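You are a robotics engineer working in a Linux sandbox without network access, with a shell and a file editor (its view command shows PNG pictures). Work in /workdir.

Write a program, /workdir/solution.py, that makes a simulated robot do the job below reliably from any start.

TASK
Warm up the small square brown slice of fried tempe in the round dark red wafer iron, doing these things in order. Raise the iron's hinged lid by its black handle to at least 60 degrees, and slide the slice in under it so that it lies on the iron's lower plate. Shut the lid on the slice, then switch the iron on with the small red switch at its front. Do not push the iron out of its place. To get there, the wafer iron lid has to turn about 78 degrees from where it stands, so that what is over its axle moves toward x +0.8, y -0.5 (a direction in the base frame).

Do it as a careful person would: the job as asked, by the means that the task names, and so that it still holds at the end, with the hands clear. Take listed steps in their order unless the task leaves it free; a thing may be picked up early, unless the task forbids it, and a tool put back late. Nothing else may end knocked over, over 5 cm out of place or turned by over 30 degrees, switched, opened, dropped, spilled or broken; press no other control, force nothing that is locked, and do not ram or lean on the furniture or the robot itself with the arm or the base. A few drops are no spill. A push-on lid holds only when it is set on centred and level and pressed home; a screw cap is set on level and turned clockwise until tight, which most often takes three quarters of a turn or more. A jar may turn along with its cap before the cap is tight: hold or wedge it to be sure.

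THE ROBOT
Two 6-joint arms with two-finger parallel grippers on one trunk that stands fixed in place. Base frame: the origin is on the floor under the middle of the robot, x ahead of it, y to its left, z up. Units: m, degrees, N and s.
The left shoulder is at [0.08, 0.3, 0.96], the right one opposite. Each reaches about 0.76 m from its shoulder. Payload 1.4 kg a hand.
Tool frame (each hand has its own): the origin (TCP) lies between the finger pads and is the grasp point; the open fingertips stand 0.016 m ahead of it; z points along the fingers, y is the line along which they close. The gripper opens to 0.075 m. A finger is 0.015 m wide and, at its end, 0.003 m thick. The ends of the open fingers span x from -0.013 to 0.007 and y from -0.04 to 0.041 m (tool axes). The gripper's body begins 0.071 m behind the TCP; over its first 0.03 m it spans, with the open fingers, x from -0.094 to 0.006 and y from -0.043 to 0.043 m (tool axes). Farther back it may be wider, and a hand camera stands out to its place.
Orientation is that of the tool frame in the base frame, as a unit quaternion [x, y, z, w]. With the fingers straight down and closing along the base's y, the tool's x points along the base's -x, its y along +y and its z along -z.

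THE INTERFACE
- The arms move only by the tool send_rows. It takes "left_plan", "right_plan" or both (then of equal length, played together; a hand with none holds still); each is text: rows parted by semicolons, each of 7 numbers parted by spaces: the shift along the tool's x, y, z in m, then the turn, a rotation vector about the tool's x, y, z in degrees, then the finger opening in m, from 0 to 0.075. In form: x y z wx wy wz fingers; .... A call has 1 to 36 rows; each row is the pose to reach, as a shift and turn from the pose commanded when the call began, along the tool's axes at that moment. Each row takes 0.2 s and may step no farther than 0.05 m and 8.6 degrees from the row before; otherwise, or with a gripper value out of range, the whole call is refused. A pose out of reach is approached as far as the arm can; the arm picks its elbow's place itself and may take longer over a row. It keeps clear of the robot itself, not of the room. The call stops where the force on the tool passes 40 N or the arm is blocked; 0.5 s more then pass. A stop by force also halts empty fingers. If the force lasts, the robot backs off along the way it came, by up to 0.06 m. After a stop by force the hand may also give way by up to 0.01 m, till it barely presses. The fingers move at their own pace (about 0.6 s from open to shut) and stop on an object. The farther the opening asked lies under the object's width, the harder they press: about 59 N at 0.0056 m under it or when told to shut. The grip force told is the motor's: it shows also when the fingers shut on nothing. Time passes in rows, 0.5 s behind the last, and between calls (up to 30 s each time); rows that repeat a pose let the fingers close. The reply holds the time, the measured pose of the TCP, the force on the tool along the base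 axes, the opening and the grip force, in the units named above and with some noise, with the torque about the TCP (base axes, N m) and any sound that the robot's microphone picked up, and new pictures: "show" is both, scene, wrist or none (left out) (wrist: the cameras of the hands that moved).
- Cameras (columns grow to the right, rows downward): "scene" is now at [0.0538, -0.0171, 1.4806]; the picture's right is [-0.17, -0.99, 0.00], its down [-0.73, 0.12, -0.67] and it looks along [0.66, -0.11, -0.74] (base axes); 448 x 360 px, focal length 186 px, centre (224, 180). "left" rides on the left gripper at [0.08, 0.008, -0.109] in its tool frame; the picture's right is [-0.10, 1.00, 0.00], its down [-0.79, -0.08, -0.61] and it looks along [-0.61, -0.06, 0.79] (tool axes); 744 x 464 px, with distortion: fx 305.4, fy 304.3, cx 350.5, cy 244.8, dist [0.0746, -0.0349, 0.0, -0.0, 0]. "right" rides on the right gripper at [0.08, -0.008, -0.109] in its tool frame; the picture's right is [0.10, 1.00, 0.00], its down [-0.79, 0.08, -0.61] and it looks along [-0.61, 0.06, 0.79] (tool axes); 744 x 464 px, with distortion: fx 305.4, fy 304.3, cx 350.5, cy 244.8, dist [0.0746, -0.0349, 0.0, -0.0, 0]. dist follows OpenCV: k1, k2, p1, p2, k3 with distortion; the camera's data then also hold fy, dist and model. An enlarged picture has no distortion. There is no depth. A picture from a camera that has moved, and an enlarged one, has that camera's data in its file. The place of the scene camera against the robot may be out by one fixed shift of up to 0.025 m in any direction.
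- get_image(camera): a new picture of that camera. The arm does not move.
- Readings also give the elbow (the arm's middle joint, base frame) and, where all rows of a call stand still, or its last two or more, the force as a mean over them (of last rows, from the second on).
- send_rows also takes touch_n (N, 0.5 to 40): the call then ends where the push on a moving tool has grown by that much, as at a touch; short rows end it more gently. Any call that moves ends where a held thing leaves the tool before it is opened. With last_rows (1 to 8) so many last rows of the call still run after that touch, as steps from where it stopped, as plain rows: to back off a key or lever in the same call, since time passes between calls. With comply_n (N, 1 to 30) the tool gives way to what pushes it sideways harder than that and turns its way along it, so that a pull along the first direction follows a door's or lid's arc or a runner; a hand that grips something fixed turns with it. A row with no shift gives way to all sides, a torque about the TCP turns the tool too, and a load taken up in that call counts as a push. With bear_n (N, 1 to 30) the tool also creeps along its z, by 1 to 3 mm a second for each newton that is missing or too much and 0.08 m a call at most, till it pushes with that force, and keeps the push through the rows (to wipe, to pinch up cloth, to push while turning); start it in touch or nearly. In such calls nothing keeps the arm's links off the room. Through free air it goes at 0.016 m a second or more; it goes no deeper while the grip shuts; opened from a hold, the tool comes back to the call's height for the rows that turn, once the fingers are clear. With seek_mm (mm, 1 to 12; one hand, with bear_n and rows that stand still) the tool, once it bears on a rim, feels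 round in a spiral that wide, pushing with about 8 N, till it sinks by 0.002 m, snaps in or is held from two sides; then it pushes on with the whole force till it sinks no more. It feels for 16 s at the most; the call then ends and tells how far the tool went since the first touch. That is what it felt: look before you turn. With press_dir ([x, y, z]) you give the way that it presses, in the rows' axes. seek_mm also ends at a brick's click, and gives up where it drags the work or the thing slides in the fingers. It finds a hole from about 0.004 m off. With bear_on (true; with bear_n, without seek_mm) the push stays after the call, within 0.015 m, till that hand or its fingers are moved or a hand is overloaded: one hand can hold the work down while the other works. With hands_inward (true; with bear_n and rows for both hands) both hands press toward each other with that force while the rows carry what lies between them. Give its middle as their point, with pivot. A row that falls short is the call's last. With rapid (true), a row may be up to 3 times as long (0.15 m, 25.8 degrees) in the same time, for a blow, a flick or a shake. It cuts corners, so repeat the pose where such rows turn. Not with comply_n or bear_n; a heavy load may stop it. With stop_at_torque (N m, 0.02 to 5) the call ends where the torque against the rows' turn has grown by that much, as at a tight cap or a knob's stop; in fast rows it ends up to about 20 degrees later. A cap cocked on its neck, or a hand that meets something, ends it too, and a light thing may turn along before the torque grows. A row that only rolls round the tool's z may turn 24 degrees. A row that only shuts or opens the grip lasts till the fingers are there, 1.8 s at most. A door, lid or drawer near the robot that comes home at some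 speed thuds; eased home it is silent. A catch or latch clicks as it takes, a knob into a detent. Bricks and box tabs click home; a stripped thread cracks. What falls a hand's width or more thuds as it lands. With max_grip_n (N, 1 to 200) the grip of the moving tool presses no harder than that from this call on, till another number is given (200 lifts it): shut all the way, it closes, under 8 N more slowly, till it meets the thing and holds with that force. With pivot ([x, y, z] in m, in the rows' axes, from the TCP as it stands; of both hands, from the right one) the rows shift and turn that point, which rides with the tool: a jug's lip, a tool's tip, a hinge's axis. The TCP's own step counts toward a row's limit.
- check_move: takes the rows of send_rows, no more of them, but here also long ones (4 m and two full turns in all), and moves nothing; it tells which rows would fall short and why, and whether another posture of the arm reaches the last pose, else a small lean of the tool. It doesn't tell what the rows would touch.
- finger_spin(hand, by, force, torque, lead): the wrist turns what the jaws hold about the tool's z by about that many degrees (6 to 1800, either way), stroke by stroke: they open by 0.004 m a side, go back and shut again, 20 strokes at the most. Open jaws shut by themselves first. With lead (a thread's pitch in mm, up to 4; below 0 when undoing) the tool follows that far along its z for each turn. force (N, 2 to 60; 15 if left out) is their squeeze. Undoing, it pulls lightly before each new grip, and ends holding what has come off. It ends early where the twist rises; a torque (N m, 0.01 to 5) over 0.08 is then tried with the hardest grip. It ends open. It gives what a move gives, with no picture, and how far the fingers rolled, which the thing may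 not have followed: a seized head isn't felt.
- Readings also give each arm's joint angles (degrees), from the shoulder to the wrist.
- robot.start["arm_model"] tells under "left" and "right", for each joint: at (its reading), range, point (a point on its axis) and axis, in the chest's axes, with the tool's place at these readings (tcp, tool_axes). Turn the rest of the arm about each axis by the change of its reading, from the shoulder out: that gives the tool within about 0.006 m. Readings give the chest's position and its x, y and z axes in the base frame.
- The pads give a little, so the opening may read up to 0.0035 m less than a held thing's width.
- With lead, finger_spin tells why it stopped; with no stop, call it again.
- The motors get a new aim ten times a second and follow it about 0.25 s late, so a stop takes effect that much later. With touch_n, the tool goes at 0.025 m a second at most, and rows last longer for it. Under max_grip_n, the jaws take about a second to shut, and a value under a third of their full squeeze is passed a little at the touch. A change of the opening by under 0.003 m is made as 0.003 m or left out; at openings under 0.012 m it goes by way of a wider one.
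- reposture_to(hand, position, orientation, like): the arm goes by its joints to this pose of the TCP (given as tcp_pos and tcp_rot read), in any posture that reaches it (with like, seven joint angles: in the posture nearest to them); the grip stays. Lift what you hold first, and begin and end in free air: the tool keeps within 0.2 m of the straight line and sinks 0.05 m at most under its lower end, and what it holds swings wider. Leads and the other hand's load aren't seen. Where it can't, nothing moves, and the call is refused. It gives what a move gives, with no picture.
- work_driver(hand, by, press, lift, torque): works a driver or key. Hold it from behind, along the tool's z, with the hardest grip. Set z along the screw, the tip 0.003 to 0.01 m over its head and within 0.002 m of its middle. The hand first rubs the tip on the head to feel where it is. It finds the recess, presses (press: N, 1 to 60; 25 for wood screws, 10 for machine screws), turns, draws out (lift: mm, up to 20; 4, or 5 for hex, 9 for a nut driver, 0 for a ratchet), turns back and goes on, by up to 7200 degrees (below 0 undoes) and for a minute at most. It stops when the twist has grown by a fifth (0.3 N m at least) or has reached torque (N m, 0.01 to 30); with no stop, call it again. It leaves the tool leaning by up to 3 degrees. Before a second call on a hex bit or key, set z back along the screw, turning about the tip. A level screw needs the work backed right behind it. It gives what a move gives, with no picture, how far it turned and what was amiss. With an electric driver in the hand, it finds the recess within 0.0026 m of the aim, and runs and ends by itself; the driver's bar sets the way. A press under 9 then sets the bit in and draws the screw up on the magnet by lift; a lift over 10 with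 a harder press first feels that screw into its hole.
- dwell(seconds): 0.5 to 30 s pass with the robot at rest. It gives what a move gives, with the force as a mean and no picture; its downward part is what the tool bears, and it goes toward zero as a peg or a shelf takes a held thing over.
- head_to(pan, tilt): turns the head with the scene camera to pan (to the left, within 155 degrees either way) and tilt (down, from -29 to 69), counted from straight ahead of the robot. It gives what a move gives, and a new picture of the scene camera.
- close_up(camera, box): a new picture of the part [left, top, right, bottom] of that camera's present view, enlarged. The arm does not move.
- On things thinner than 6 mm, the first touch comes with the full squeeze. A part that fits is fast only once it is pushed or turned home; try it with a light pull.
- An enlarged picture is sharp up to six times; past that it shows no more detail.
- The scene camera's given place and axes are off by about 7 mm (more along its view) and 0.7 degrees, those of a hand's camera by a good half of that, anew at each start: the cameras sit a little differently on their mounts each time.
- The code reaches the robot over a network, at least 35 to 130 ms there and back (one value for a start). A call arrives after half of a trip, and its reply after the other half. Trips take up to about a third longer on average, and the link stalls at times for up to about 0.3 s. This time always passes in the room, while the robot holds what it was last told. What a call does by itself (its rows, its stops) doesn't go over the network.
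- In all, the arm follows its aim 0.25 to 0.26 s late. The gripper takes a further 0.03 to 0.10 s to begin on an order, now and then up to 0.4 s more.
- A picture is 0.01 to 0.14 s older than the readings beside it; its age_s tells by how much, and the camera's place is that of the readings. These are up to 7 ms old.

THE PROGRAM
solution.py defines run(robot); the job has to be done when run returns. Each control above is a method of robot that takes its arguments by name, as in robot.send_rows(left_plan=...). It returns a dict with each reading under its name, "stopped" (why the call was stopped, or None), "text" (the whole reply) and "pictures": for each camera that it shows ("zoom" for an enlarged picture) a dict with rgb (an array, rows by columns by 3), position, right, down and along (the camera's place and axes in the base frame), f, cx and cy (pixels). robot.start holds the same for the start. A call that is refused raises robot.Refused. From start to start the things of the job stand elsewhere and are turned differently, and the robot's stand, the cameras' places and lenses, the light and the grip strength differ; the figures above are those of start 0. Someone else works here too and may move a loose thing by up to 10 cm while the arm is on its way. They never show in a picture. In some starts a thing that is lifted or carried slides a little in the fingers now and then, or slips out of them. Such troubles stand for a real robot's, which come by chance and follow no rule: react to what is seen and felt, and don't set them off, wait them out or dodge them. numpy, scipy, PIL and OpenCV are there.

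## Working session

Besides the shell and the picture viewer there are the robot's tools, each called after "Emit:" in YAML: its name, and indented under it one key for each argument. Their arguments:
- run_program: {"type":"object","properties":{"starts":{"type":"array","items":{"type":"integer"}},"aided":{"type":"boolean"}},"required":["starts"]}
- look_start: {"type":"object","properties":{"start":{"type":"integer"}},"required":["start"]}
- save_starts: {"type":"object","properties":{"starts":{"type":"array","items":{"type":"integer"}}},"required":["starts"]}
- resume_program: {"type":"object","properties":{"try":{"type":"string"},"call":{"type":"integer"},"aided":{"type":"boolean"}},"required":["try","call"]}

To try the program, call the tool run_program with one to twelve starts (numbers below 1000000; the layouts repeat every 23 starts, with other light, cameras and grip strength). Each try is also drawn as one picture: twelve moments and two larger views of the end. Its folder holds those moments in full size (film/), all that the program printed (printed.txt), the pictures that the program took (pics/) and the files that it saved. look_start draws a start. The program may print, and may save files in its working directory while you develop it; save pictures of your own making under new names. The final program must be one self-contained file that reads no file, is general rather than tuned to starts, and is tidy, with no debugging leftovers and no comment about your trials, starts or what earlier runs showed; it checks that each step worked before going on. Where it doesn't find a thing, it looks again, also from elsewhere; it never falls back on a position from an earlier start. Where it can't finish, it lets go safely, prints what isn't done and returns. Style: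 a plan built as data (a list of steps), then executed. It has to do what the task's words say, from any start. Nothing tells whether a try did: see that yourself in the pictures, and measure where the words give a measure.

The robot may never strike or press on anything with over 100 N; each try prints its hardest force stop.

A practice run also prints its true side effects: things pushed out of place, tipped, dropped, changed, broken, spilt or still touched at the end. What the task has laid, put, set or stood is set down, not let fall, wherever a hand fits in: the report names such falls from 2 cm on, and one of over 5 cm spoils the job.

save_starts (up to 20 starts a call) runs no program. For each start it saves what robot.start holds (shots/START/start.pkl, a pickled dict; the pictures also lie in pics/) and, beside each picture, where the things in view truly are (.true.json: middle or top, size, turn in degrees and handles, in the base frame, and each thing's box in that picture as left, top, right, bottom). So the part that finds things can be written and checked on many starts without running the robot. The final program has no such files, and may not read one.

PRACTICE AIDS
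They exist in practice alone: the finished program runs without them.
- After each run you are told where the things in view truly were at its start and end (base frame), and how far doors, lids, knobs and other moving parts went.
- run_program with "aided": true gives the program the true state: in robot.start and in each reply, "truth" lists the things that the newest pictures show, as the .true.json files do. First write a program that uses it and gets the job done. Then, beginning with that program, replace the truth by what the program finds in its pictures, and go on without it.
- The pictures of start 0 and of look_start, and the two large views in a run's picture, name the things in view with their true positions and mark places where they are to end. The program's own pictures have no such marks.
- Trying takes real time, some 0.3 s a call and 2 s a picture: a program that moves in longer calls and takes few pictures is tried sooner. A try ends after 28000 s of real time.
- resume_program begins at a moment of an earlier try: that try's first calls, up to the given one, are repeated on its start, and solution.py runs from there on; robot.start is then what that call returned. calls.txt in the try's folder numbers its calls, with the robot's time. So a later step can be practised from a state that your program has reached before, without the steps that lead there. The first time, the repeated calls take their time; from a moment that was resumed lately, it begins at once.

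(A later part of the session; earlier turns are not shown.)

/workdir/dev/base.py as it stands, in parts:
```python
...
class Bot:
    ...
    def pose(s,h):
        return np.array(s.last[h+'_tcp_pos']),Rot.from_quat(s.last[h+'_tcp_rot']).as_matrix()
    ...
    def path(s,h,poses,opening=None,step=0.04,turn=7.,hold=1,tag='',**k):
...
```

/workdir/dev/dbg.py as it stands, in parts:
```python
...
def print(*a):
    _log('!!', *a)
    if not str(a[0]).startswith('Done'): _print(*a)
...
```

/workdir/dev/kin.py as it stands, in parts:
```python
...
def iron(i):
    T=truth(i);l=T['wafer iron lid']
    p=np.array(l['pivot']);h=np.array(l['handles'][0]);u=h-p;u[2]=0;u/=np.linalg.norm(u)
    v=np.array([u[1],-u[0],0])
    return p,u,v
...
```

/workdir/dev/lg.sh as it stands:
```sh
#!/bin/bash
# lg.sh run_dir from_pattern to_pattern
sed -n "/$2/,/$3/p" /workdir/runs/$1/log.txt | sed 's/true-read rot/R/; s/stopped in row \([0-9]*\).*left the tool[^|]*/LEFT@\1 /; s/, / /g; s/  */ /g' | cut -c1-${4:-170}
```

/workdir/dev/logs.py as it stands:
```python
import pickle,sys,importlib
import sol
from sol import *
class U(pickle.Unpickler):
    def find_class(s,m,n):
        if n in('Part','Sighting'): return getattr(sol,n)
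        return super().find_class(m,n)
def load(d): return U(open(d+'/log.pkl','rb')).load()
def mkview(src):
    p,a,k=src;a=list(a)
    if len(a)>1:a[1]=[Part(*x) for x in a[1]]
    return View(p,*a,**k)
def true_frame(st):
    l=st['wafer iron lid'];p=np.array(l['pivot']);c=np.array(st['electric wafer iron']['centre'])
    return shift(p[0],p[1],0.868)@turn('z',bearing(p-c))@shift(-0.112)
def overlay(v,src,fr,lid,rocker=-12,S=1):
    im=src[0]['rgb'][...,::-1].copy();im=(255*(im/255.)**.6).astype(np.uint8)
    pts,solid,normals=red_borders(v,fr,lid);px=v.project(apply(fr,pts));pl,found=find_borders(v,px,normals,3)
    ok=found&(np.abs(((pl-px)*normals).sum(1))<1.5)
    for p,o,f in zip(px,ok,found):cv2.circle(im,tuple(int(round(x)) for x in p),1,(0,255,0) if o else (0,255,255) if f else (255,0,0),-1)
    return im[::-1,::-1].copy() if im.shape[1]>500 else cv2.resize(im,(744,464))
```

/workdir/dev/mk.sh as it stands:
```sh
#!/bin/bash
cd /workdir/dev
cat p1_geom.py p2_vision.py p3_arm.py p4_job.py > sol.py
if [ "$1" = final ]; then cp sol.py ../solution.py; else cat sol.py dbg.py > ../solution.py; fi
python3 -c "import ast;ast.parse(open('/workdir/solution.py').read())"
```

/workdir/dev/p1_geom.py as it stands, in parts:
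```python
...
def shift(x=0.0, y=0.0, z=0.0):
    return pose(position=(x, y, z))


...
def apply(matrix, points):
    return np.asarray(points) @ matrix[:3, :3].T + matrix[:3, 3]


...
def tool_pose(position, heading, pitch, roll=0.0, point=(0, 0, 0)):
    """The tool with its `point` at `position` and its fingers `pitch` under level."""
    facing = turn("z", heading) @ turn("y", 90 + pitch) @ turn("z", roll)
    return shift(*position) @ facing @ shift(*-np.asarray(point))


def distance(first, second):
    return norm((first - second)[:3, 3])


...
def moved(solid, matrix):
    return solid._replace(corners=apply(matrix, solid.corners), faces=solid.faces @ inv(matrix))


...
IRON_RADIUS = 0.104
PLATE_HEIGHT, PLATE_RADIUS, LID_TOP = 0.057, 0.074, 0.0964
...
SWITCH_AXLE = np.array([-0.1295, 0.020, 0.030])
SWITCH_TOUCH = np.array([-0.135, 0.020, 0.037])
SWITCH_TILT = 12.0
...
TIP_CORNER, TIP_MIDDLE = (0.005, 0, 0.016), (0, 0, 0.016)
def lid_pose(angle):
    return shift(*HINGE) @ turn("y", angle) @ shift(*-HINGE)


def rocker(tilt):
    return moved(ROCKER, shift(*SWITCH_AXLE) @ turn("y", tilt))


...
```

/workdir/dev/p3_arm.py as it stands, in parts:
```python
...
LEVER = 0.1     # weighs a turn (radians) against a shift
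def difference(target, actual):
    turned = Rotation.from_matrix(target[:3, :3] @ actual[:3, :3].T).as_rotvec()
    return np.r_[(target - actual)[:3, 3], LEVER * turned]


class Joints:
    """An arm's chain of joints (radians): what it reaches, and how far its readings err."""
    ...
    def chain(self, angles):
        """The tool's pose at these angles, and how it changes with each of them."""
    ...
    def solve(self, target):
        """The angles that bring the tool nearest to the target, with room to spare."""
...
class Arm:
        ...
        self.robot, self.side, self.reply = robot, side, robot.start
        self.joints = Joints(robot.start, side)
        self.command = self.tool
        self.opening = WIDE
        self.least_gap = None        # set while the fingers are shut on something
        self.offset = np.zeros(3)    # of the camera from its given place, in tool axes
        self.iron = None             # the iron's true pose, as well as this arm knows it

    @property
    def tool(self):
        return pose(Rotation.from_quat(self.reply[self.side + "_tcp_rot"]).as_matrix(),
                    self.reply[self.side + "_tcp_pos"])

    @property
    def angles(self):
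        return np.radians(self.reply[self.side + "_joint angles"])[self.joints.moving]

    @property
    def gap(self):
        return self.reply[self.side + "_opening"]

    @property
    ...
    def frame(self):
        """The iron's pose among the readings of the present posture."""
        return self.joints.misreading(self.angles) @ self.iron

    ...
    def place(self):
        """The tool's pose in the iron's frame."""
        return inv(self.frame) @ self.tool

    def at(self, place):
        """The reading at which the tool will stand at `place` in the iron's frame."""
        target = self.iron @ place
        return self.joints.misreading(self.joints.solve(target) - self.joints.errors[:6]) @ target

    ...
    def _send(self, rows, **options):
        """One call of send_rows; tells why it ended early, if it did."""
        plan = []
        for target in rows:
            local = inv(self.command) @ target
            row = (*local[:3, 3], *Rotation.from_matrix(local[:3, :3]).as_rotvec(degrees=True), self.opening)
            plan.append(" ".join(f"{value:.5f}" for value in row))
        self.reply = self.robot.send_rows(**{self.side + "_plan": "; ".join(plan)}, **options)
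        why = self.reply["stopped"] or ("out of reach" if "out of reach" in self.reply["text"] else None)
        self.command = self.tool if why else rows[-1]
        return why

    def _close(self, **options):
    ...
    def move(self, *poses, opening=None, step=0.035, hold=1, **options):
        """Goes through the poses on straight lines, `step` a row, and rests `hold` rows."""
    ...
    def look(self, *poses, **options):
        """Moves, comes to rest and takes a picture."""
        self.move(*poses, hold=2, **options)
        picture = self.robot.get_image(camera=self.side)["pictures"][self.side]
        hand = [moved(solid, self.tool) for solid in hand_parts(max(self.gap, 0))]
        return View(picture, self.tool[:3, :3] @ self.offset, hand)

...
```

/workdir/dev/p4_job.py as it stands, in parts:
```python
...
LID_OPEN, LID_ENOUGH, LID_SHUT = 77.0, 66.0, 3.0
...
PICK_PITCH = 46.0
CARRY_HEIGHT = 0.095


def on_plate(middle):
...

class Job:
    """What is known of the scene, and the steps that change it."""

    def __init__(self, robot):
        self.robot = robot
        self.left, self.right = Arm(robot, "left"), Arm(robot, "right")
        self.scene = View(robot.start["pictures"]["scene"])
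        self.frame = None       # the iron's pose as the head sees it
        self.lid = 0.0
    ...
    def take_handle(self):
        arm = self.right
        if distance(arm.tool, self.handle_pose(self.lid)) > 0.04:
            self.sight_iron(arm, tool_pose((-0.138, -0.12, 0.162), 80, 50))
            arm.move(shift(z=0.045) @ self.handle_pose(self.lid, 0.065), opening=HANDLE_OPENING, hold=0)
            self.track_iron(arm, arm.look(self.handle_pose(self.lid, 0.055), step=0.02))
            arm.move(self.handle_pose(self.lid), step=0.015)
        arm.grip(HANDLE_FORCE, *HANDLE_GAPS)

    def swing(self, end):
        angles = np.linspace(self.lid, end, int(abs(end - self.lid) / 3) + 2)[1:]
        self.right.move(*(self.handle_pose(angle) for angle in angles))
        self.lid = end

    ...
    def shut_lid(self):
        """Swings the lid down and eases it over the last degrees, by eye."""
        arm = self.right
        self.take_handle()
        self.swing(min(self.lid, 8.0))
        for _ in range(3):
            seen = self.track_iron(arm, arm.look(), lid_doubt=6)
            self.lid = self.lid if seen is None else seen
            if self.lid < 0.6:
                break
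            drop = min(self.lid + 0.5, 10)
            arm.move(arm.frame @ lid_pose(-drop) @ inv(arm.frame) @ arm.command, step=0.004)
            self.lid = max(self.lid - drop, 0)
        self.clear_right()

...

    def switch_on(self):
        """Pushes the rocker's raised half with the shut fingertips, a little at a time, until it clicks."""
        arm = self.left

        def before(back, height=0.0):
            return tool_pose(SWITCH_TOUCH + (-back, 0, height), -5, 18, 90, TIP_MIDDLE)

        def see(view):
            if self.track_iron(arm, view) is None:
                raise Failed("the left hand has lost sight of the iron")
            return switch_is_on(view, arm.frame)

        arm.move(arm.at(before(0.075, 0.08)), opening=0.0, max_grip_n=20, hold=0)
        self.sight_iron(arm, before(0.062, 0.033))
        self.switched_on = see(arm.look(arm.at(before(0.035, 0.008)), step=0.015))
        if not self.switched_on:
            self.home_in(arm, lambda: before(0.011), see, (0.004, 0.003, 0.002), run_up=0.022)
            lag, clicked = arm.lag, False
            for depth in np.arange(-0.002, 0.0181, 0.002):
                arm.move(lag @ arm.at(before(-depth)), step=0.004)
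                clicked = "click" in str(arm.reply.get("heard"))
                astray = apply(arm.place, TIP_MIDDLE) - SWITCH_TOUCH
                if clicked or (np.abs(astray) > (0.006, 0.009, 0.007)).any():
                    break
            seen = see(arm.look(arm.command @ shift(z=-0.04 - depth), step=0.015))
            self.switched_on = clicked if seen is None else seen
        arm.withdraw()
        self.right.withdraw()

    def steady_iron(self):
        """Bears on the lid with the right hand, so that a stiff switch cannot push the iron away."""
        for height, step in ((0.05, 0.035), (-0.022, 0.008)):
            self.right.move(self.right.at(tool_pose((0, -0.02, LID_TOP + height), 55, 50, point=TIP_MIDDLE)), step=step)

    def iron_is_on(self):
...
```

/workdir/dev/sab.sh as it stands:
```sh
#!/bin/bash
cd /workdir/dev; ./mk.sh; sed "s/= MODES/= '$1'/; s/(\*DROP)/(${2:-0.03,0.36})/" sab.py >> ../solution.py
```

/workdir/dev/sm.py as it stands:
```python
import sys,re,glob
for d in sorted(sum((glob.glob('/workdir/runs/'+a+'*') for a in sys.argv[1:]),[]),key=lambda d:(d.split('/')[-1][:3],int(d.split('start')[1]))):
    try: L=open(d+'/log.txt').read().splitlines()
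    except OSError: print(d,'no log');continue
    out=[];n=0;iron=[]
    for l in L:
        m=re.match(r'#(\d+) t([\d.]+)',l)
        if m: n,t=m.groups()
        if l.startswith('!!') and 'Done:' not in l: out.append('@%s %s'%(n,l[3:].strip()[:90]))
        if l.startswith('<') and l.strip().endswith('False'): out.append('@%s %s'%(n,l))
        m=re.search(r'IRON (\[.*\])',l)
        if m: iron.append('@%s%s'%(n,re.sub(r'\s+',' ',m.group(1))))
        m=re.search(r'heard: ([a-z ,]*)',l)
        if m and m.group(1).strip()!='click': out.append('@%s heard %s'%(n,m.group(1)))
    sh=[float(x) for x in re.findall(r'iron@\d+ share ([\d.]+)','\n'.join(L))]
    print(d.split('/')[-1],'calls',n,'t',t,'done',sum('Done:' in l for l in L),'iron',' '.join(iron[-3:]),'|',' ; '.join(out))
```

```bash
cd /workdir/dev; cat > stiff.py <<'E'
from logs import *
import glob,pickle,re
np.set_printoptions(precision=2,suppress=True,linewidth=200)
start=pickle.load(open('/workdir/shots/0/start.pkl','rb'))
D={'left':[],'right':[]}
for d in sorted(glob.glob('/workdir/runs/01[3467]*')):
  L,F=load(d)
  for side in D:
    J=Joints(start,side);cmd=None;last=None
    for n,name,k,r in L:
        tool=pose(Rotation.from_quat(r[side+'_tcp_rot']).as_matrix(),r[side+'_tcp_pos']) if side+'_tcp_rot' in r else None
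        if cmd is None and tool is not None: cmd=tool
        if name!='send_rows' or side+'_plan' not in k: continue
        row=np.array(k[side+'_plan'].split(';')[-1].split(),float)
        cmd=cmd@pose(Rotation.from_rotvec(row[3:6],degrees=True).as_matrix(),row[:3])
        if r['stopped'] or 'out of reach' in r['text']: cmd=tool;last=None;continue
        q=np.radians(r[side+'_joint angles'])[J.moving];_,S=J.chain(q)
        dq=np.linalg.solve(S,difference(cmd,tool))
        w=np.r_[r[side+'_ft_force'],np.array(r[side+'_wrist_torque'])/LEVER]
        tau=-S.T@w
        if last is not None and norm(row[:3])<0.012 and abs(row[6]-last[2])<1e-4: D[side].append((dq-last[0],tau-last[1]))
        last=(dq,tau,row[6])
        if d.endswith('017_start117') and side=='left' and 126<=n<=138: print(n,np.degrees(dq),tau,w[:3],w[3:]*LEVER)
for side in D:
    X,Y=np.array(D[side]).transpose(1,0,2)
    print(side,len(X),(X*Y).sum(0)/(X*X).sum(0),np.array([np.corrcoef(X[:,j],Y[:,j])[0,1] for j in range(6)]),(Y*Y).sum(0)/(X*Y).sum(0))
E
python3 stiff.py
```

```text
Traceback (most recent call last):
  File "/workdir/dev/stiff.py", line 7, in <module>
    L,F=load(d)
        ~~~~^^^
  File "/workdir/dev/logs.py", line 8, in load
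    def load(d): return U(open(d+'/log.pkl','rb')).load()
                          ~~~~^^^^^^^^^^^^^^^^^^^
FileNotFoundError: [Errno 2] No such file or directory: '/workdir/runs/016_start117/log.pkl'
```

```bash
cd /workdir/dev; sed -i "s#glob.glob('/workdir/runs/01\[3467\]\*')#[f[:-8] for f in glob.glob('/workdir/runs/01[3467]*/log.pkl')]#" stiff.py; python3 stiff.py; du -sh ../runs; df -h /workdir | tail -1
```

```text
126 [-0.38  0.87 -0.47  0.   -0.51  0.08] [ 0.11  0.39 -0.45  0.12 -0.19  0.02] [-2.4  1.8  1.1] [-0.02 -0.05  0.02]
128 [-0.55  0.69 -0.47  0.23 -0.45 -0.54] [-0.03  0.33 -0.51  0.07 -0.12 -0.02] [-2.6  1.6  1. ] [-0.04 -0.01  0.01]
129 [-0.44  0.4  -0.43  0.48 -0.35 -0.51] [-0.11  0.71 -0.37  0.27 -0.13  0.01] [-3.3  1.8  1.8] [-0.07 -0.07  0.02]
130 [-0.49  0.5  -0.86  0.81 -0.4  -0.53] [-0.05  0.89 -0.72  0.28 -0.22  0.01] [-4.8  3.   2.5] [-0.06 -0.04  0.  ]
131 [-0.54  0.83 -1.11  0.38 -0.59 -0.52] [ 0.01  0.73 -1.33  0.14 -0.29 -0.03] [-6.3  4.2  2.2] [-0.11 -0.08 -0.03]
132 [-0.73  1.01 -1.45  0.46 -0.96 -0.57] [ 0.16  0.94 -1.55  0.16 -0.41  0.03] [-7.3  5.3  3. ] [-0.04 -0.05 -0.05]
133 [-0.78  1.19 -1.86  0.7  -1.   -0.59] [-0.19  1.29 -2.7   0.09 -0.52 -0.04] [-12.5   7.7   4.5] [-0.06  0.02 -0.02]
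134 [-0.94  1.4  -2.2   0.68 -1.37 -0.42] [-0.47  1.32 -2.73  0.1  -0.46 -0.03] [-13.1   7.3   4.5] [-0.06 -0.02  0.  ]
135 [-0.99  1.64 -2.59  0.74 -1.46 -0.42] [ 0.02  1.44 -3.45  0.03 -0.75 -0.06] [-15.1   9.9   5.2] [-0.07  0.01 -0.01]
136 [-0.92  1.6  -2.28  0.03 -1.92 -0.49] [-0.6   1.45 -2.6   0.18 -0.46 -0.07] [-13.4   6.9   4.7] [-0.12 -0.06  0.07]
137 [-1.15  1.63 -2.59  0.32 -2.44 -0.53] [-0.88  1.66 -3.42  0.08 -0.52 -0.03] [-16.9   8.6   5.8] [-0.04  0.01  0.01]
138 [-0.66  0.09 -1.57 -1.42 -1.88 -0.58] [-0.02 -0.48 -2.21 -0.54 -0.32 -0.08] [-6.3  3.8 -0.2] [ 0.01 -0.08  0.06]
left 242 [45.47 55.92 46.13  4.83  1.22  3.27] [ 0.24  0.5   0.49  0.12 -0.02  0.13] [ 757.34  224.29  186.56  347.74 1134.79  158.39]
right 145 [-29.66  44.99  63.62   4.34   4.12   3.72] [-0.11  0.22  0.19  0.12  0.08  0.14] [-3849.55   932.59  1803.14   308.05   612.24   191.73]
861M	../runs
/dev/vda        252G  2.3G   79G   3% /
```

```bash
cd /workdir/dev; sed -i 's/;_,S=J.chain(q)/;fk,S=J.chain(q)/; s/difference(cmd,tool))/difference(cmd,fk))/' stiff.py; python3 stiff.py; python3 - <<'E'
import pickle,numpy as np
s=pickle.load(open('/workdir/shots/0/start.pkl','rb'));print(s['arm_model']['left'])
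E
```

```text
126 [-0.27  1.03 -0.45 -0.21 -0.38  0.06] [ 0.11  0.39 -0.45  0.12 -0.19  0.02] [-2.4  1.8  1.1] [-0.02 -0.05  0.02]
128 [-0.53  0.75 -0.43  0.08 -0.42 -0.56] [-0.03  0.33 -0.51  0.07 -0.12 -0.02] [-2.6  1.6  1. ] [-0.04 -0.01  0.01]
129 [-0.49  0.48 -0.41  0.33 -0.48 -0.47] [-0.11  0.71 -0.37  0.27 -0.13  0.01] [-3.3  1.8  1.8] [-0.07 -0.07  0.02]
130 [-0.55  0.62 -0.79  0.57 -0.54 -0.49] [-0.05  0.89 -0.72  0.28 -0.22  0.01] [-4.8  3.   2.5] [-0.06 -0.04  0.  ]
131 [-0.51  0.86 -1.17  0.41 -0.59 -0.51] [ 0.01  0.73 -1.33  0.14 -0.29 -0.03] [-6.3  4.2  2.2] [-0.11 -0.08 -0.03]
132 [-0.78  1.1  -1.45  0.45 -1.06 -0.53] [ 0.16  0.94 -1.55  0.16 -0.41  0.03] [-7.3  5.3  3. ] [-0.04 -0.05 -0.05]
133 [-0.84  1.34 -1.93  0.59 -1.02 -0.46] [-0.19  1.29 -2.7   0.09 -0.52 -0.04] [-12.5   7.7   4.5] [-0.06  0.02 -0.02]
134 [-1.01  1.58 -2.21  0.52 -1.48 -0.48] [-0.47  1.32 -2.73  0.1  -0.46 -0.03] [-13.1   7.3   4.5] [-0.06 -0.02  0.  ]
135 [-1.07  1.71 -2.59  0.66 -1.54 -0.5 ] [ 0.02  1.44 -3.45  0.03 -0.75 -0.06] [-15.1   9.9   5.2] [-0.07  0.01 -0.01]
136 [-0.91  1.55 -2.28  0.01 -1.88 -0.43] [-0.6   1.45 -2.6   0.18 -0.46 -0.07] [-13.4   6.9   4.7] [-0.12 -0.06  0.07]
137 [-1.18  1.68 -2.55  0.25 -2.44 -0.45] [-0.88  1.66 -3.42  0.08 -0.52 -0.03] [-16.9   8.6   5.8] [-0.04  0.01  0.01]
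138 [-0.6   0.13 -1.6  -1.46 -1.85 -0.5 ] [-0.02 -0.48 -2.21 -0.54 -0.32 -0.08] [-6.3  3.8 -0.2] [ 0.01 -0.08  0.06]
left 242 [45.24 58.44 52.14  3.98  1.69  3.15] [ 0.24  0.51  0.52  0.09 -0.01  0.11] [746.14 220.59 182.45 478.94 880.17 197.84]
right 145 [-16.81  42.48  61.56   4.98   4.74   3.61] [-0.08  0.19  0.18  0.14  0.1   0.12] [-5240.63  1132.25  1822.81   268.36   521.44   252.67]
{'at': [0.33, 7.79, 0.0, 118.27, 53.3, 89.66, -0.26], 'range': [[-148.0, 173.0], [-88.0, 118.0], [0.0, 0.0], [2.0, 175.0], [-88.0, 88.0], [2.0, 178.0], [-118.0, 118.0]], 'point': [[0.06, 0.3, -0.0409], [0.08, 0.2999, 0.0], [0.08, 0.2999, 0.0], [0.1158, 0.2997, 0.2616], [0.3491, 0.2983, 0.1659], [0.3895, 0.2981, 0.0923], [0.3504, 0.2981, 0.0566]], 'axis': [[0.0, 0.0, -1.0], [0.0058, 1.0, 0.0], [0.0, 0.0, 0.0], [0.0058, 1.0, 0.0], [0.0058, 1.0, 0.0], [0.9999, -0.0058, 0.0112], [-0.0111, 0.0061, 0.9999]], 'slides': [False, False, False, False, False, False, False], 'tcp': [0.3078, 0.2978, -0.0749], 'tool_axes': [[-0.9999, 0.0103, -0.0112], [0.0104, 0.9999, -0.0059], [0.0111, -0.0061, -0.9999]]}
```

```bash
cd /workdir/dev; python3 - <<'E'
def edit(f,*pairs):
    p=open(f).read()
    for a,b in pairs:
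        assert p.count(a)==1,a
        p=p.replace(a,b)
    open(f,'w').write(p)
edit('p4_job.py',
('''    def switch_on(self):
        """Pushes the rocker's raised half with the shut fingertips, a little at a time, until it clicks."""
        arm = self.left

        def before(back, height=0.0):
            return tool_pose(SWITCH_TOUCH + (-back, 0, height), -5, 18, 90, TIP_MIDDLE)

''','''    def push_rocker(self):
        """Pushes a little at a time, no harder than the iron stands; tells whether it clicked.

        The aim rises as the push grows, for the soft wrist would else let the fingertips slide down.
        """
        arm, lag, lead = self.left, self.left.lag, 0.0
        steadied = norm(self.right.place[:2, 3]) < IRON_RADIUS
        for depth in np.arange(-0.002, 0.03, 0.002):
            arm.move(lag @ arm.at(before_switch(-depth, lead)), step=0.004)
            if "click" in str(arm.reply.get("heard")):
                return True
            astray = apply(arm.place, TIP_MIDDLE) - SWITCH_TOUCH
            push = -arm.force @ arm.frame[:3, 0]
            if (np.abs(astray) > (0.006, 0.009, 0.008)).any() or push > (STEADIED_PUSH if steadied else FREE_PUSH):
                break
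            lead = max(depth - astray[0], 0)
        return False

    def switch_on(self):
        """Pushes the rocker's raised half with the shut fingertips of the left hand."""
        arm = self.left

'''),
('''            lag, clicked = arm.lag, False
            for depth in np.arange(-0.002, 0.0181, 0.002):
                arm.move(lag @ arm.at(before(-depth)), step=0.004)
                clicked = "click" in str(arm.reply.get("heard"))
                astray = apply(arm.place, TIP_MIDDLE) - SWITCH_TOUCH
                if clicked or (np.abs(astray) > (0.006, 0.009, 0.007)).any():
                    break
            seen = see(arm.look(arm.command @ shift(z=-0.04 - depth), step=0.015))
''','''            ready = arm.command
            clicked = self.push_rocker()
            seen = see(arm.look(ready, ready @ shift(z=-0.03), step=0.015))
'''),
("before(0.075, 0.08)","before_switch(0.075, 0.08)"),("before(0.062, 0.033)","before_switch(0.062, 0.032)"),
("before(0.035, 0.008)","before_switch(0.035, 0.006)"),("before(0.011)","before_switch(0.011)"),
('''class Job:''','''def before_switch(back, height=0.0):
    """The hand (iron frame) with its shut fingertips `back` from the rocker."""
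    return tool_pose(SWITCH_TOUCH + (-back, 0, height), -5, 18, 90, TIP_MIDDLE)


class Job:'''),
("CARRY_HEIGHT = 0.095\n","CARRY_HEIGHT = 0.095\nFREE_PUSH, STEADIED_PUSH = 12.0, 26.0\n"),
('''        """Bears on the lid with the right hand, so that a stiff switch cannot push the iron away."""
        for height, step in ((0.05, 0.035), (-0.022, 0.008)):
            self.right.move(self.right.at(tool_pose((0, -0.02, LID_TOP + height), 55, 50, point=TIP_MIDDLE)), step=step)
''','''        """Bears down and forward on the lid with the right hand, so that the iron stands a harder push."""
        for forward, height, step in ((0, 0.05, 0.035), (0, -0.035, 0.008), (0.015, -0.035, 0.005)):
            point = (-forward, -0.015, LID_TOP + height)
            self.right.move(self.right.at(tool_pose(point, 55, 50, point=TIP_MIDDLE)), step=step)
'''),
('''        arm = self.right
        self.take_handle()
        self.swing(min(self.lid, 8.0))
        for _ in range(3):
''','''        arm = self.right
        if self.lid < LID_SHUT:
            return
        self.take_handle()
        self.swing(min(self.lid, 8.0))
        for _ in range(2):
'''),
)
edit('p1_geom.py',("0.020, 0.037])","0.020, 0.0385])"))
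edit('p3_arm.py',
('''    @property
    def holding(self):''','''    @property
    def force(self):
        return np.array(self.reply[self.side + "_ft_force"])

    @property
    def holding(self):'''),
('''        why = self.reply["stopped"] or ("out of reach" if "out of reach" in self.reply["text"] else None)
        self.command = self.tool if why else rows[-1]
        return why
''','''        stopped, short = self.reply["stopped"], "out of reach" in self.reply["text"]
        self.command = self.tool if stopped or short else rows[-1]
        return stopped or ("out of reach" if distance(self.command, rows[-1]) > 0.025 else None)
'''))
E
./mk.sh; python3 - <<'E'
import sys;sys.path.insert(0,'/workdir/dev')
from logs import *
L,F=load('/workdir/runs/017_start106')
for n,name,k,r in L:
    if n in(71,73): print(r['text'][:900]);print()
E
```

```text
t: 107.9
left_tcp_pos: [0.3634, 0.3005, 1.0599]
left_tcp_rot: [-0.004, 0.922, 0.004, 0.387]
left_ft_force: [1.5, -0.5, 2.0]
left_mean force: [2.25, -0.86, 1.23]
left_wrist_torque: [0.03, -0.06, 0.07]
left_opening: 0.0519
left_gripper_force: 0.2
left_joint angles: [0.2, -23.0, 0.0, 113.7, 43.8, 90.7, 0.4]
left_elbow: [-0.0228, 0.3001, 1.203]
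right_tcp_pos: [0.4277, 0.0238, 0.9695]
right_tcp_rot: [0.667, -0.23, 0.269, -0.656]
right_ft_force: [-0.8, 0.4, 0.3]
right_mean force: [0.02, 0.46, -0.33]
right_wrist_torque: [0.05, 0.03, 0.01]
right_opening: 0.0504
right_gripper_force: 0.0
right_joint angles: [45.5, 27.1, 0.0, 141.9, -79.3, 86.9, -93.3]
right_elbow: [0.1579, -0.2001, 1.1949]
right hand out of reach, approached as far as the arm can: row 1 (row 1: the arm can't take that pose from this posture; short by 0.0 m and 4.0 degrees)
right joints allow a turn about the tool's z of: [210.0, -

t: 110.4
left_tcp_pos: [0.3634, 0.3005, 1.0599]
left_tcp_rot: [-0.004, 0.922, 0.004, 0.387]
left_ft_force: [3.1, -0.9, 1.4]
left_wrist_torque: [0.02, -0.09, 0.09]
left_opening: 0.0519
left_gripper_force: 0.1
left_joint angles: [0.2, -23.0, 0.0, 113.7, 43.8, 90.7, 0.4]
left_elbow: [-0.0228, 0.3001, 1.203]
right_tcp_pos: [0.4088, 0.0019, 0.9527]
right_tcp_rot: [0.667, -0.23, 0.269, -0.656]
right_ft_force: [1.5, 3.7, -1.8]
right_wrist_torque: [-0.06, 0.12, 0.0]
right_opening: 0.0504
right_gripper_force: 0.8
right_joint angles: [45.1, 28.8, 0.0, 148.8, -88.0, 86.4, -93.3]
right_elbow: [0.1641, -0.1959, 1.191]
right hand out of reach, approached as far as the arm can: row 3 (row 3: joint 4 at its end (1 is at the shoulder); short by 0.018 m and 0.0 degrees)
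right joints allow a turn about the tool's z of: [200.0, 0.0]
chest position: [0.0001, -0.0002, 0.96]
chest axes: [[1.0, 0.0, 0.0], [0.0,
```

```bash
cd /workdir/dev; python3 - <<'E'
from logs import *
import pickle
np.set_printoptions(precision=3,suppress=True,linewidth=200)
L,F=load('/workdir/runs/017_start106')
J=Joints(pickle.load(open('/workdir/shots/0/start.pkl','rb')),'right')
for n,name,k,r in L:
    if n in(71,72,73,77): print(n,k)
    if n==72: T=pose(Rotation.from_quat(r['right_tcp_rot']).as_matrix(),r['right_tcp_pos'])
for b in (0,.02,.035,.05,.07):
    t=T@shift(z=-b);q=J.solve(t);print(b,np.degrees(q).round(1),difference(t,J.chain(q)[0]),t[:3,3])
E
```

```text
71 {'right_plan': '0.00000 0.00000 0.00000 0.00000 -0.00000 0.00000 0.05000; 0.00000 0.00000 0.00000 0.00000 -0.00000 0.00000 0.05000; 0.00000 0.00000 0.00000 0.00000 -0.00000 0.00000 0.05000'}
72 {'right_plan': '0.00000 0.00000 -0.00000 -0.00000 0.00000 0.00000 0.05000; 0.00000 0.00000 -0.00000 -0.00000 0.00000 0.00000 0.05000; 0.00000 0.00000 -0.00000 -0.00000 0.00000 0.00000 0.05000'}
73 {'right_plan': '0.00000 0.00000 -0.01750 -0.00000 0.00000 0.00000 0.05000; 0.00000 0.00000 -0.03500 -0.00000 0.00000 0.00000 0.05000; 0.00002 -0.00019 -0.05243 -0.45054 -0.01205 0.04810 0.05000; 0.00005 -0.00055 -0.06982 -1.25776 -0.04049 0.14065 0.05000'}
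77 {'right_plan': '-0.00182 -0.00711 0.01676 -4.43432 0.90033 2.41930 0.00000; -0.00363 -0.01423 0.03351 -8.86863 1.80067 4.83860 0.00000; -0.00363 -0.01423 0.03351 -8.86863 1.80067 4.83860 0.00000'}
0 [ 45.4  27.2 141.9 -79.3  86.7 -93.2] [ 0.  0.  0.  0. -0. -0.] [0.428 0.024 0.97 ]
0.02 [ 45.2  24.9 146.8 -81.9  86.5 -93.2] [ 0.  0.  0.  0. -0. -0.] [0.414 0.009 0.969]
0.035 [ 45.   23.3 150.3 -83.9  86.3 -93.3] [ 0.  0. -0.  0. -0.  0.] [ 0.405 -0.002  0.969]
0.05 [ 44.8  21.2 153.9 -85.   86.1 -93.2] [-0. -0. -0.  0. -0.  0.] [ 0.395 -0.014  0.969]
0.07 [ 44.5  17.5 158.5 -85.   85.8 -93.2] [-0.    -0.    -0.001  0.002 -0.002  0.   ] [ 0.381 -0.029  0.969]
```

Emit:
run_program:
  starts: [117,108,106,105]
  aided: true

```text
start 117: the program ran to its end; ended at 173 s after 109 calls; force stops 0; side effects: none; picture: runs/018_start117/film.png
truly, at the start (base frame, m): wafer iron lid middle [0.558, -0.043, 0.952], turned to -0.0 degrees (shut 0.0, open 100.0); fried tempe slice middle [0.523, 0.187, 0.874], turned 176.0 degrees; wafer iron switch middle [0.458, 0.039, 0.897], turned to -12.0 degrees (shut -12.0, open 12.0); sauce bowl middle [0.544, 0.466, 0.897], turned -90.0 degrees; batter jug middle [0.53, -0.333, 0.918], turned -150.0 degrees; enamel milk cup middle [0.525, 0.588, 0.906], turned -90.0 degrees; electric wafer iron middle [0.562, -0.045, 0.901], turned -120.0 degrees; peanut mill crank middle [0.783, 0.203, 0.989], turned to 0.0 degrees (shut 0.0, open 360.0); utensil top drawer middle [0.619, -0.53, 0.678], slid to 0.0 (shut 0.0, open 0.384); tray cupboard left door middle [0.442, 0.296, 0.442], turned to 0.0 degrees (shut 0.0, open 110.0)
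truly, at the end (base frame, m): wafer iron lid middle [0.558, -0.042, 0.952], turned to 0.0 degrees (shut 0.0, open 100.0); wafer iron switch middle [0.458, 0.041, 0.899], turned to 12.0 degrees (shut -12.0, open 12.0); batter jug middle [0.53, -0.333, 0.918], turned -150.0 degrees; sauce bowl middle [0.544, 0.466, 0.897], turned -90.0 degrees; electric wafer iron middle [0.562, -0.044, 0.901], turned -121.0 degrees; blender speed dial middle [0.614, -0.625, 0.953], turned to 0.0 degrees (shut 0.0, open 120.0); peanut mill crank middle [0.783, 0.203, 0.989], turned to 0.0 degrees (shut 0.0, open 360.0)
truly, parts that move: wafer iron lid turns from 0 (shut) to 100 (open) degrees: -0 at the start, -0 to 76.8 on the way, 0 at the end; wafer iron switch turns from -12 (shut) to 12 (open) degrees: -12 at the start, -12 to 12 on the way, 12 at the end; peanut mill crank turns from 0 (shut) to 360 (open) degrees: 0 at the start, 0 to 0 on the way, 0 at the end; utensil top drawer slides from 0 (shut) to 384 (open) mm: 0 at the start, 0 to 0 on the way, 0 at the end; tray cupboard left door turns from 0 (shut) to 110 (open) degrees: 0 at the start, 0 to 0 on the way, 0 at the end; blender speed dial turns from 0 (shut) to 120 (open) degrees: 0 at the start, 0 to 0 on the way, 0 at the end

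start 108: the program ran to its end; ended at 163 s after 106 calls; force stops 0; side effects: none; picture: runs/018_start108/film.png
truly, at the start (base frame, m): wafer iron lid middle [0.536, -0.133, 0.952], turned to -0.0 degrees (shut 0.0, open 100.0); fried tempe slice middle [0.521, 0.077, 0.874], turned -61.0 degrees; wafer iron switch middle [0.433, -0.054, 0.897], turned to -12.0 degrees (shut -12.0, open 12.0); sauce bowl middle [0.508, 0.375, 0.897], turned -89.0 degrees; batter jug middle [0.516, -0.424, 0.918], turned -149.0 degrees; enamel milk cup middle [0.485, 0.496, 0.906], turned -89.0 degrees; electric wafer iron middle [0.54, -0.135, 0.901], turned -119.0 degrees
truly, at the end (base frame, m): wafer iron lid middle [0.536, -0.13, 0.952], turned to 0.0 degrees (shut 0.0, open 100.0); wafer iron switch middle [0.436, -0.047, 0.899], turned to 12.0 degrees (shut -12.0, open 12.0); sauce bowl middle [0.508, 0.375, 0.897], turned -89.0 degrees; batter jug middle [0.516, -0.424, 0.918], turned -149.0 degrees; electric wafer iron middle [0.54, -0.132, 0.901], turned -121.0 degrees; peanut mill crank middle [0.753, 0.12, 0.989], turned to 0.0 degrees (shut 0.0, open 360.0); electric wafer iron cord middle [0.805, -0.299, 0.966]
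truly, parts that move: wafer iron lid turns from 0 (shut) to 100 (open) degrees: -0 at the start, -0 to 76.5 on the way, 0 at the end; wafer iron switch turns from -12 (shut) to 12 (open) degrees: -12 at the start, -12 to 12 on the way, 12 at the end; peanut mill crank turns from 0 (shut) to 360 (open) degrees: 0 at the start, 0 to 0 on the way, 0 at the end

start 106: the program ran to its end; ended at 124 s after 80 calls; force stops 0; side effects: none; picture: runs/018_start106/film.png
truly, at the start (base frame, m): wafer iron lid middle [0.559, -0.039, 0.952], turned to -0.0 degrees (shut 0.0, open 100.0); fried tempe slice middle [0.551, 0.162, 0.874], turned 1.0 degrees; wafer iron switch middle [0.459, 0.044, 0.897], turned to -12.0 degrees (shut -12.0, open 12.0); sauce bowl middle [0.547, 0.47, 0.897], turned -91.0 degrees; batter jug middle [0.53, -0.329, 0.918], turned -151.0 degrees; enamel milk cup middle [0.528, 0.592, 0.906], turned -91.0 degrees; electric wafer iron middle [0.563, -0.041, 0.901], turned -121.0 degrees; peanut mill crank middle [0.784, 0.207, 0.989], turned to 0.0 degrees (shut 0.0, open 360.0); utensil top drawer middle [0.619, -0.526, 0.678], slid to 0.0 (shut 0.0, open 0.384); blender speed dial middle [0.613, -0.621, 0.953], turned to 0.0 degrees (shut 0.0, open 120.0); tray cupboard left door middle [0.444, 0.3, 0.442], turned to 0.0 degrees (shut 0.0, open 110.0)
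truly, at the end (base frame, m): wafer iron lid middle [0.559, -0.037, 0.952], turned to 0.1 degrees (shut 0.0, open 100.0); wafer iron switch middle [0.461, 0.048, 0.899], turned to 12.0 degrees (shut -12.0, open 12.0); batter jug middle [0.53, -0.329, 0.918], turned -151.0 degrees; sauce bowl middle [0.547, 0.47, 0.897], turned -91.0 degrees; electric wafer iron middle [0.563, -0.039, 0.901], turned -122.0 degrees; blender speed dial middle [0.613, -0.621, 0.953], turned to 0.0 degrees (shut 0.0, open 120.0); peanut mill crank middle [0.784, 0.207, 0.989], turned to 0.0 degrees (shut 0.0, open 360.0)
truly, parts that move: wafer iron lid turns from 0 (shut) to 100 (open) degrees: -0 at the start, -0 to 75.3 on the way, 0.1 at the end; wafer iron switch turns from -12 (shut) to 12 (open) degrees: -12 at the start, -12 to 12 on the way, 12 at the end; peanut mill crank turns from 0 (shut) to 360 (open) degrees: 0 at the start, 0 to 0 on the way, 0 at the end; utensil top drawer slides from 0 (shut) to 384 (open) mm: 0 at the start, 0 to 0 on the way, 0 at the end; blender speed dial turns from 0 (shut) to 120 (open) degrees: 0 at the start, 0 to 0 on the way, 0 at the end; tray cupboard left door turns from 0 (shut) to 110 (open) degrees: 0 at the start, 0 to 0 on the way, 0 at the end

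start 105: the program ran to its end; ended at 135 s after 89 calls; force stops 0; side effects: none; picture: runs/018_start105/film.png
truly, at the start (base frame, m): wafer iron lid middle [0.533, -0.162, 0.952], turned to -0.0 degrees (shut 0.0, open 100.0); fried tempe slice middle [0.493, 0.067, 0.874], turned 54.0 degrees; wafer iron switch middle [0.432, -0.082, 0.897], turned to -12.0 degrees (shut -12.0, open 12.0); sauce bowl middle [0.511, 0.346, 0.897], turned -89.0 degrees; enamel milk cup middle [0.49, 0.468, 0.906], turned -89.0 degrees; batter jug middle [0.51, -0.453, 0.918], turned -149.0 degrees; electric wafer iron middle [0.538, -0.164, 0.901], turned -119.0 degrees
truly, at the end (base frame, m): wafer iron lid middle [0.533, -0.162, 0.952], turned to 0.1 degrees (shut 0.0, open 100.0); wafer iron switch middle [0.432, -0.081, 0.899], turned to 12.0 degrees (shut -12.0, open 12.0); sauce bowl middle [0.511, 0.346, 0.897], turned -89.0 degrees; batter jug middle [0.51, -0.453, 0.918], turned -149.0 degrees; electric wafer iron middle [0.538, -0.164, 0.901], turned -120.0 degrees
truly, parts that move: wafer iron lid turns from 0 (shut) to 100 (open) degrees: -0 at the start, -0 to 74.2 on the way, 0.1 at the end; wafer iron switch turns from -12 (shut) to 12 (open) degrees: -12 at the start, -12 to 12 on the way, 12 at the end; peanut mill crank turns from 0 (shut) to 360 (open) degrees: 0 at the start, 0 to 0 on the way, 0 at the end
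  the slice is no longer where it was
```

```bash
cd /workdir/dev; python3 sm.py 018; cat > sw.sh <<'E'
#!/bin/bash
for d in /workdir/runs/$1*; do r=$(basename $d); echo == $r; ./lg.sh $r "Done: shut" "ZZZ" 250 | grep -v "^ switch@" | awk '/iron@/{if($1==p)next;p=$1}{print}' | sed 's/|lid [-0-9.]* //; s/ sl \[[^]]*\]//; s/o 0.0 [0-9.]* //; s/ R \[.*//; s/ t[0-9.]* / /; s/ moved.*//' | awk '/< home_in/{print prev; f=1; next} /< push_rocker/{f=0} f{print} {prev=$0}'; done
E
chmod +x sw.sh; ./sw.sh 018
```

```text
018_start105 calls 88 t 134.7 done 7 iron @59[ 0 0 0 -1] @62[-1 0 0 -1] @84[ 0 0 0 -1] | @26 the slice is no longer where it was
018_start106 calls 79 t 124.1 done 7 iron @50[0 1 0 0] @53[ 0 2 0 -1] | 
018_start108 calls 105 t 162.5 done 7 iron @49[-1 2 0 -1] @52[ 0 3 0 -2] | @73 < push_rocker False ; @77 < iron_is_on False
018_start117 calls 108 t 172.9 done 7 iron @52[ 0 0 0 -1] @55[ 0 1 0 -1] | @77 < push_rocker False ; @81 < iron_is_on False
== 018_start105
 iron@78 share 0.75 n 132 lid -0.6 tcp [-159.1 18.8 43. ]
#79 l n3 [0.4316 -0.0683 0.8968] F [-2.4 2.6 0.6] q [ 56 34 124 -46 111 -87] sw -12.0
#80 l n2 [0.4333 -0.0694 0.8982] F [-3.1 2.5 1.2] q [ 56 34 123 -46 111 -87] sw -11.9
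#81 l n2 [0.4335 -0.0695 0.8982] F [-4.5 4.1 2.5] q [ 56 34 123 -46 111 -87] sw -11.7
#82 l n2 [0.4337 -0.0698 0.8982] F [-6.3 4.8 0.9] q [ 56 34 123 -46 111 -87] sw -11.2
#83 l n2 [0.4353 -0.071 0.8997] F [-5.1 4.3 0.8] q [ 56 34 122 -45 111 -87] sw -0.1
#84 l n2 [0.4384 -0.072 0.9018] F [-4.6 4.6 2.7] q [ 56 34 122 -45 111 -87] heard: click sw 12.0 IRON [ 0 0 0 -1]
== 018_start106
 iron@69 share 0.70 n 123 lid -0.6 tcp [-159.2 20.9 43.6]
#70 l n3 [0.4378 0.0616 0.9195] F [-1.2 -0.3 -1.8] q [ 38 20 150 -66 92 -90] sw -12.0
#71 l n2 [0.4389 0.0602 0.9193] F [-2.4 1.4 2.8] q [ 39 20 150 -65 92 -90] sw -12.0
#72 l n2 [0.4392 0.0601 0.9193] F [-4.1 3.2 3.6] q [ 39 20 149 -65 92 -90] sw -11.7
#73 l n2 [0.4395 0.0602 0.9193] F [-5.6 3.8 2.1] q [ 38 20 149 -65 92 -90] sw -11.3
#74 l n2 [0.4398 0.06 0.9195] F [-7.0 4.6 -0.5] q [ 39 20 149 -65 92 -90] sw -10.7
#75 l n2 [0.4438 0.0572 0.9224] F [-4.1 2.5 -0.7] q [ 39 20 148 -64 92 -90] heard: click sw 12.0
== 018_start108
 iron@67 share 0.75 n 121 lid -0.6 tcp [-158.3 19.4 43.4]
#68 l n3 [0.4056 -0.0397 0.931] F [-1.7 2.5 1.8] q [ 57 26 136 -58 113 -86] sw -12.0
#69 l n2 [0.4064 -0.0398 0.9309] F [-1.7 3.1 1.2] q [ 57 26 135 -58 113 -86] sw -12.0
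#70 l n2 [0.408 -0.0399 0.9306] F [-3.8 3.0 1.4] q [ 57 26 135 -58 113 -86] sw -11.8
#71 l n2 [0.4083 -0.04 0.9305] F [-6.6 5.9 2.5] q [ 57 26 135 -58 113 -86] sw -11.3
#72 l n2 [0.4085 -0.0401 0.9306] F [-7.4 5.9 3.0] q [ 57 26 135 -57 113 -87] sw -10.7
#73 l n2 [0.4088 -0.0401 0.9307] F [-10.0 7.1 1.4] q [ 57 26 135 -57 113 -87] sw -10.5
 iron@92 share 0.73 n 127 lid -0.5 tcp [-160.1 20.4 44.8]
#93 l n3 [0.4058 -0.0385 0.926] F [-0.9 0.6 1.2] q [ 57 28 136 -62 114 -85] sw -12.0
#94 l n2 [0.4074 -0.0389 0.9276] F [-1.2 1.2 2.6] q [ 57 28 136 -62 114 -85] sw -12.0
#95 l n2 [0.4081 -0.0389 0.928] F [-3.5 3.9 2.2] q [ 57 28 136 -62 113 -85] sw -11.7
#96 l n2 [0.4084 -0.0389 0.928] F [-4.9 5.2 1.4] q [ 57 28 136 -61 113 -85] sw -11.6
#97 l n2 [0.4086 -0.0391 0.928] F [-6.3 6.5 0.6] q [ 57 28 136 -61 114 -85] sw -11.2
#98 l n2 [0.4091 -0.0395 0.9281] F [-9.8 6.8 -0.1] q [ 57 28 135 -61 114 -85] sw -10.8
#99 l n2 [0.4123 -0.0415 0.931] F [-6.8 3.5 1.2] q [ 57 28 134 -60 114 -85] heard: click sw 12.0
== 018_start117
 iron@71 share 0.72 n 133 lid -0.6 tcp [-158.9 20.9 43.9]
#72 l n3 [0.4382 0.0533 0.9161] F [-2.4 2.4 1.1] q [ 41 20 148 -62 96 -89] sw -12.0
#73 l n2 [0.4396 0.052 0.9169] F [-2.6 1.6 0.7] q [ 41 20 147 -61 96 -89] sw -12.0
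#74 l n2 [0.4401 0.052 0.9167] F [-3.6 1.7 2.1] q [ 41 20 147 -61 96 -89] sw -11.7
#75 l n2 [0.4404 0.0519 0.9167] F [-5.4 2.6 0.9] q [ 41 20 147 -61 96 -89] sw -11.5
#76 l n2 [0.441 0.0517 0.9167] F [-9.4 5.2 2.1] q [ 41 20 147 -61 96 -89] sw -10.9
#77 l n2 [0.4413 0.0516 0.9168] F [-10.8 5.8 2.0] q [ 41 20 147 -60 96 -89] sw -10.4
 iron@96 share 0.74 n 135 lid -0.7 tcp [-159.6 19.1 44.4]
#97 l n3 [0.4393 0.0539 0.9166] F [-2.0 0.9 0.6] q [ 41 20 147 -61 96 -89] sw -12.0
#98 l n2 [0.4412 0.053 0.9172] F [-2.6 1.5 0.9] q [ 41 20 147 -61 96 -89] sw -11.8
#99 l n2 [0.4414 0.0528 0.917] F [-4.5 3.4 2.8] q [ 41 20 147 -61 96 -89] sw -11.7
#100 l n2 [0.4416 0.0527 0.917] F [-8.6 5.6 4.7] q [ 41 20 147 -61 96 -89] sw -11.2
#101 l n2 [0.4418 0.0527 0.9172] F [-9.8 6.6 2.1] q [ 41 20 147 -61 96 -89] sw -10.8
#102 l n2 [0.4459 0.05 0.9203] F [-6.1 3.7 1.4] q [ 41 20 145 -60 96 -89] heard: click sw 12.0
```

```bash
cd /workdir/dev; cat > ed.py <<'E'
def edit(f,*pairs):
    p=open(f).read()
    for a,b in pairs:
        assert p.count(a)==1,a
        p=p.replace(a,b)
    open(f,'w').write(p)
E
python3 - <<'E'
from ed import edit
edit('p4_job.py',
('''            arm.move(arm.frame @ lid_pose(-drop) @ inv(arm.frame) @ arm.command, step=0.004)
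''','''            slack = arm.command @ shift(z=(inv(arm.command) @ arm.tool)[2, 3])
            arm.move(arm.frame @ lid_pose(-drop) @ inv(arm.frame) @ slack, step=0.004)
'''),
("eases it over the last degrees, by eye.","eases it over the last degrees by eye, with no push along the fingers."))
E
./sab.sh "drop" 0.16,0.25
```

```text
(no output)
```

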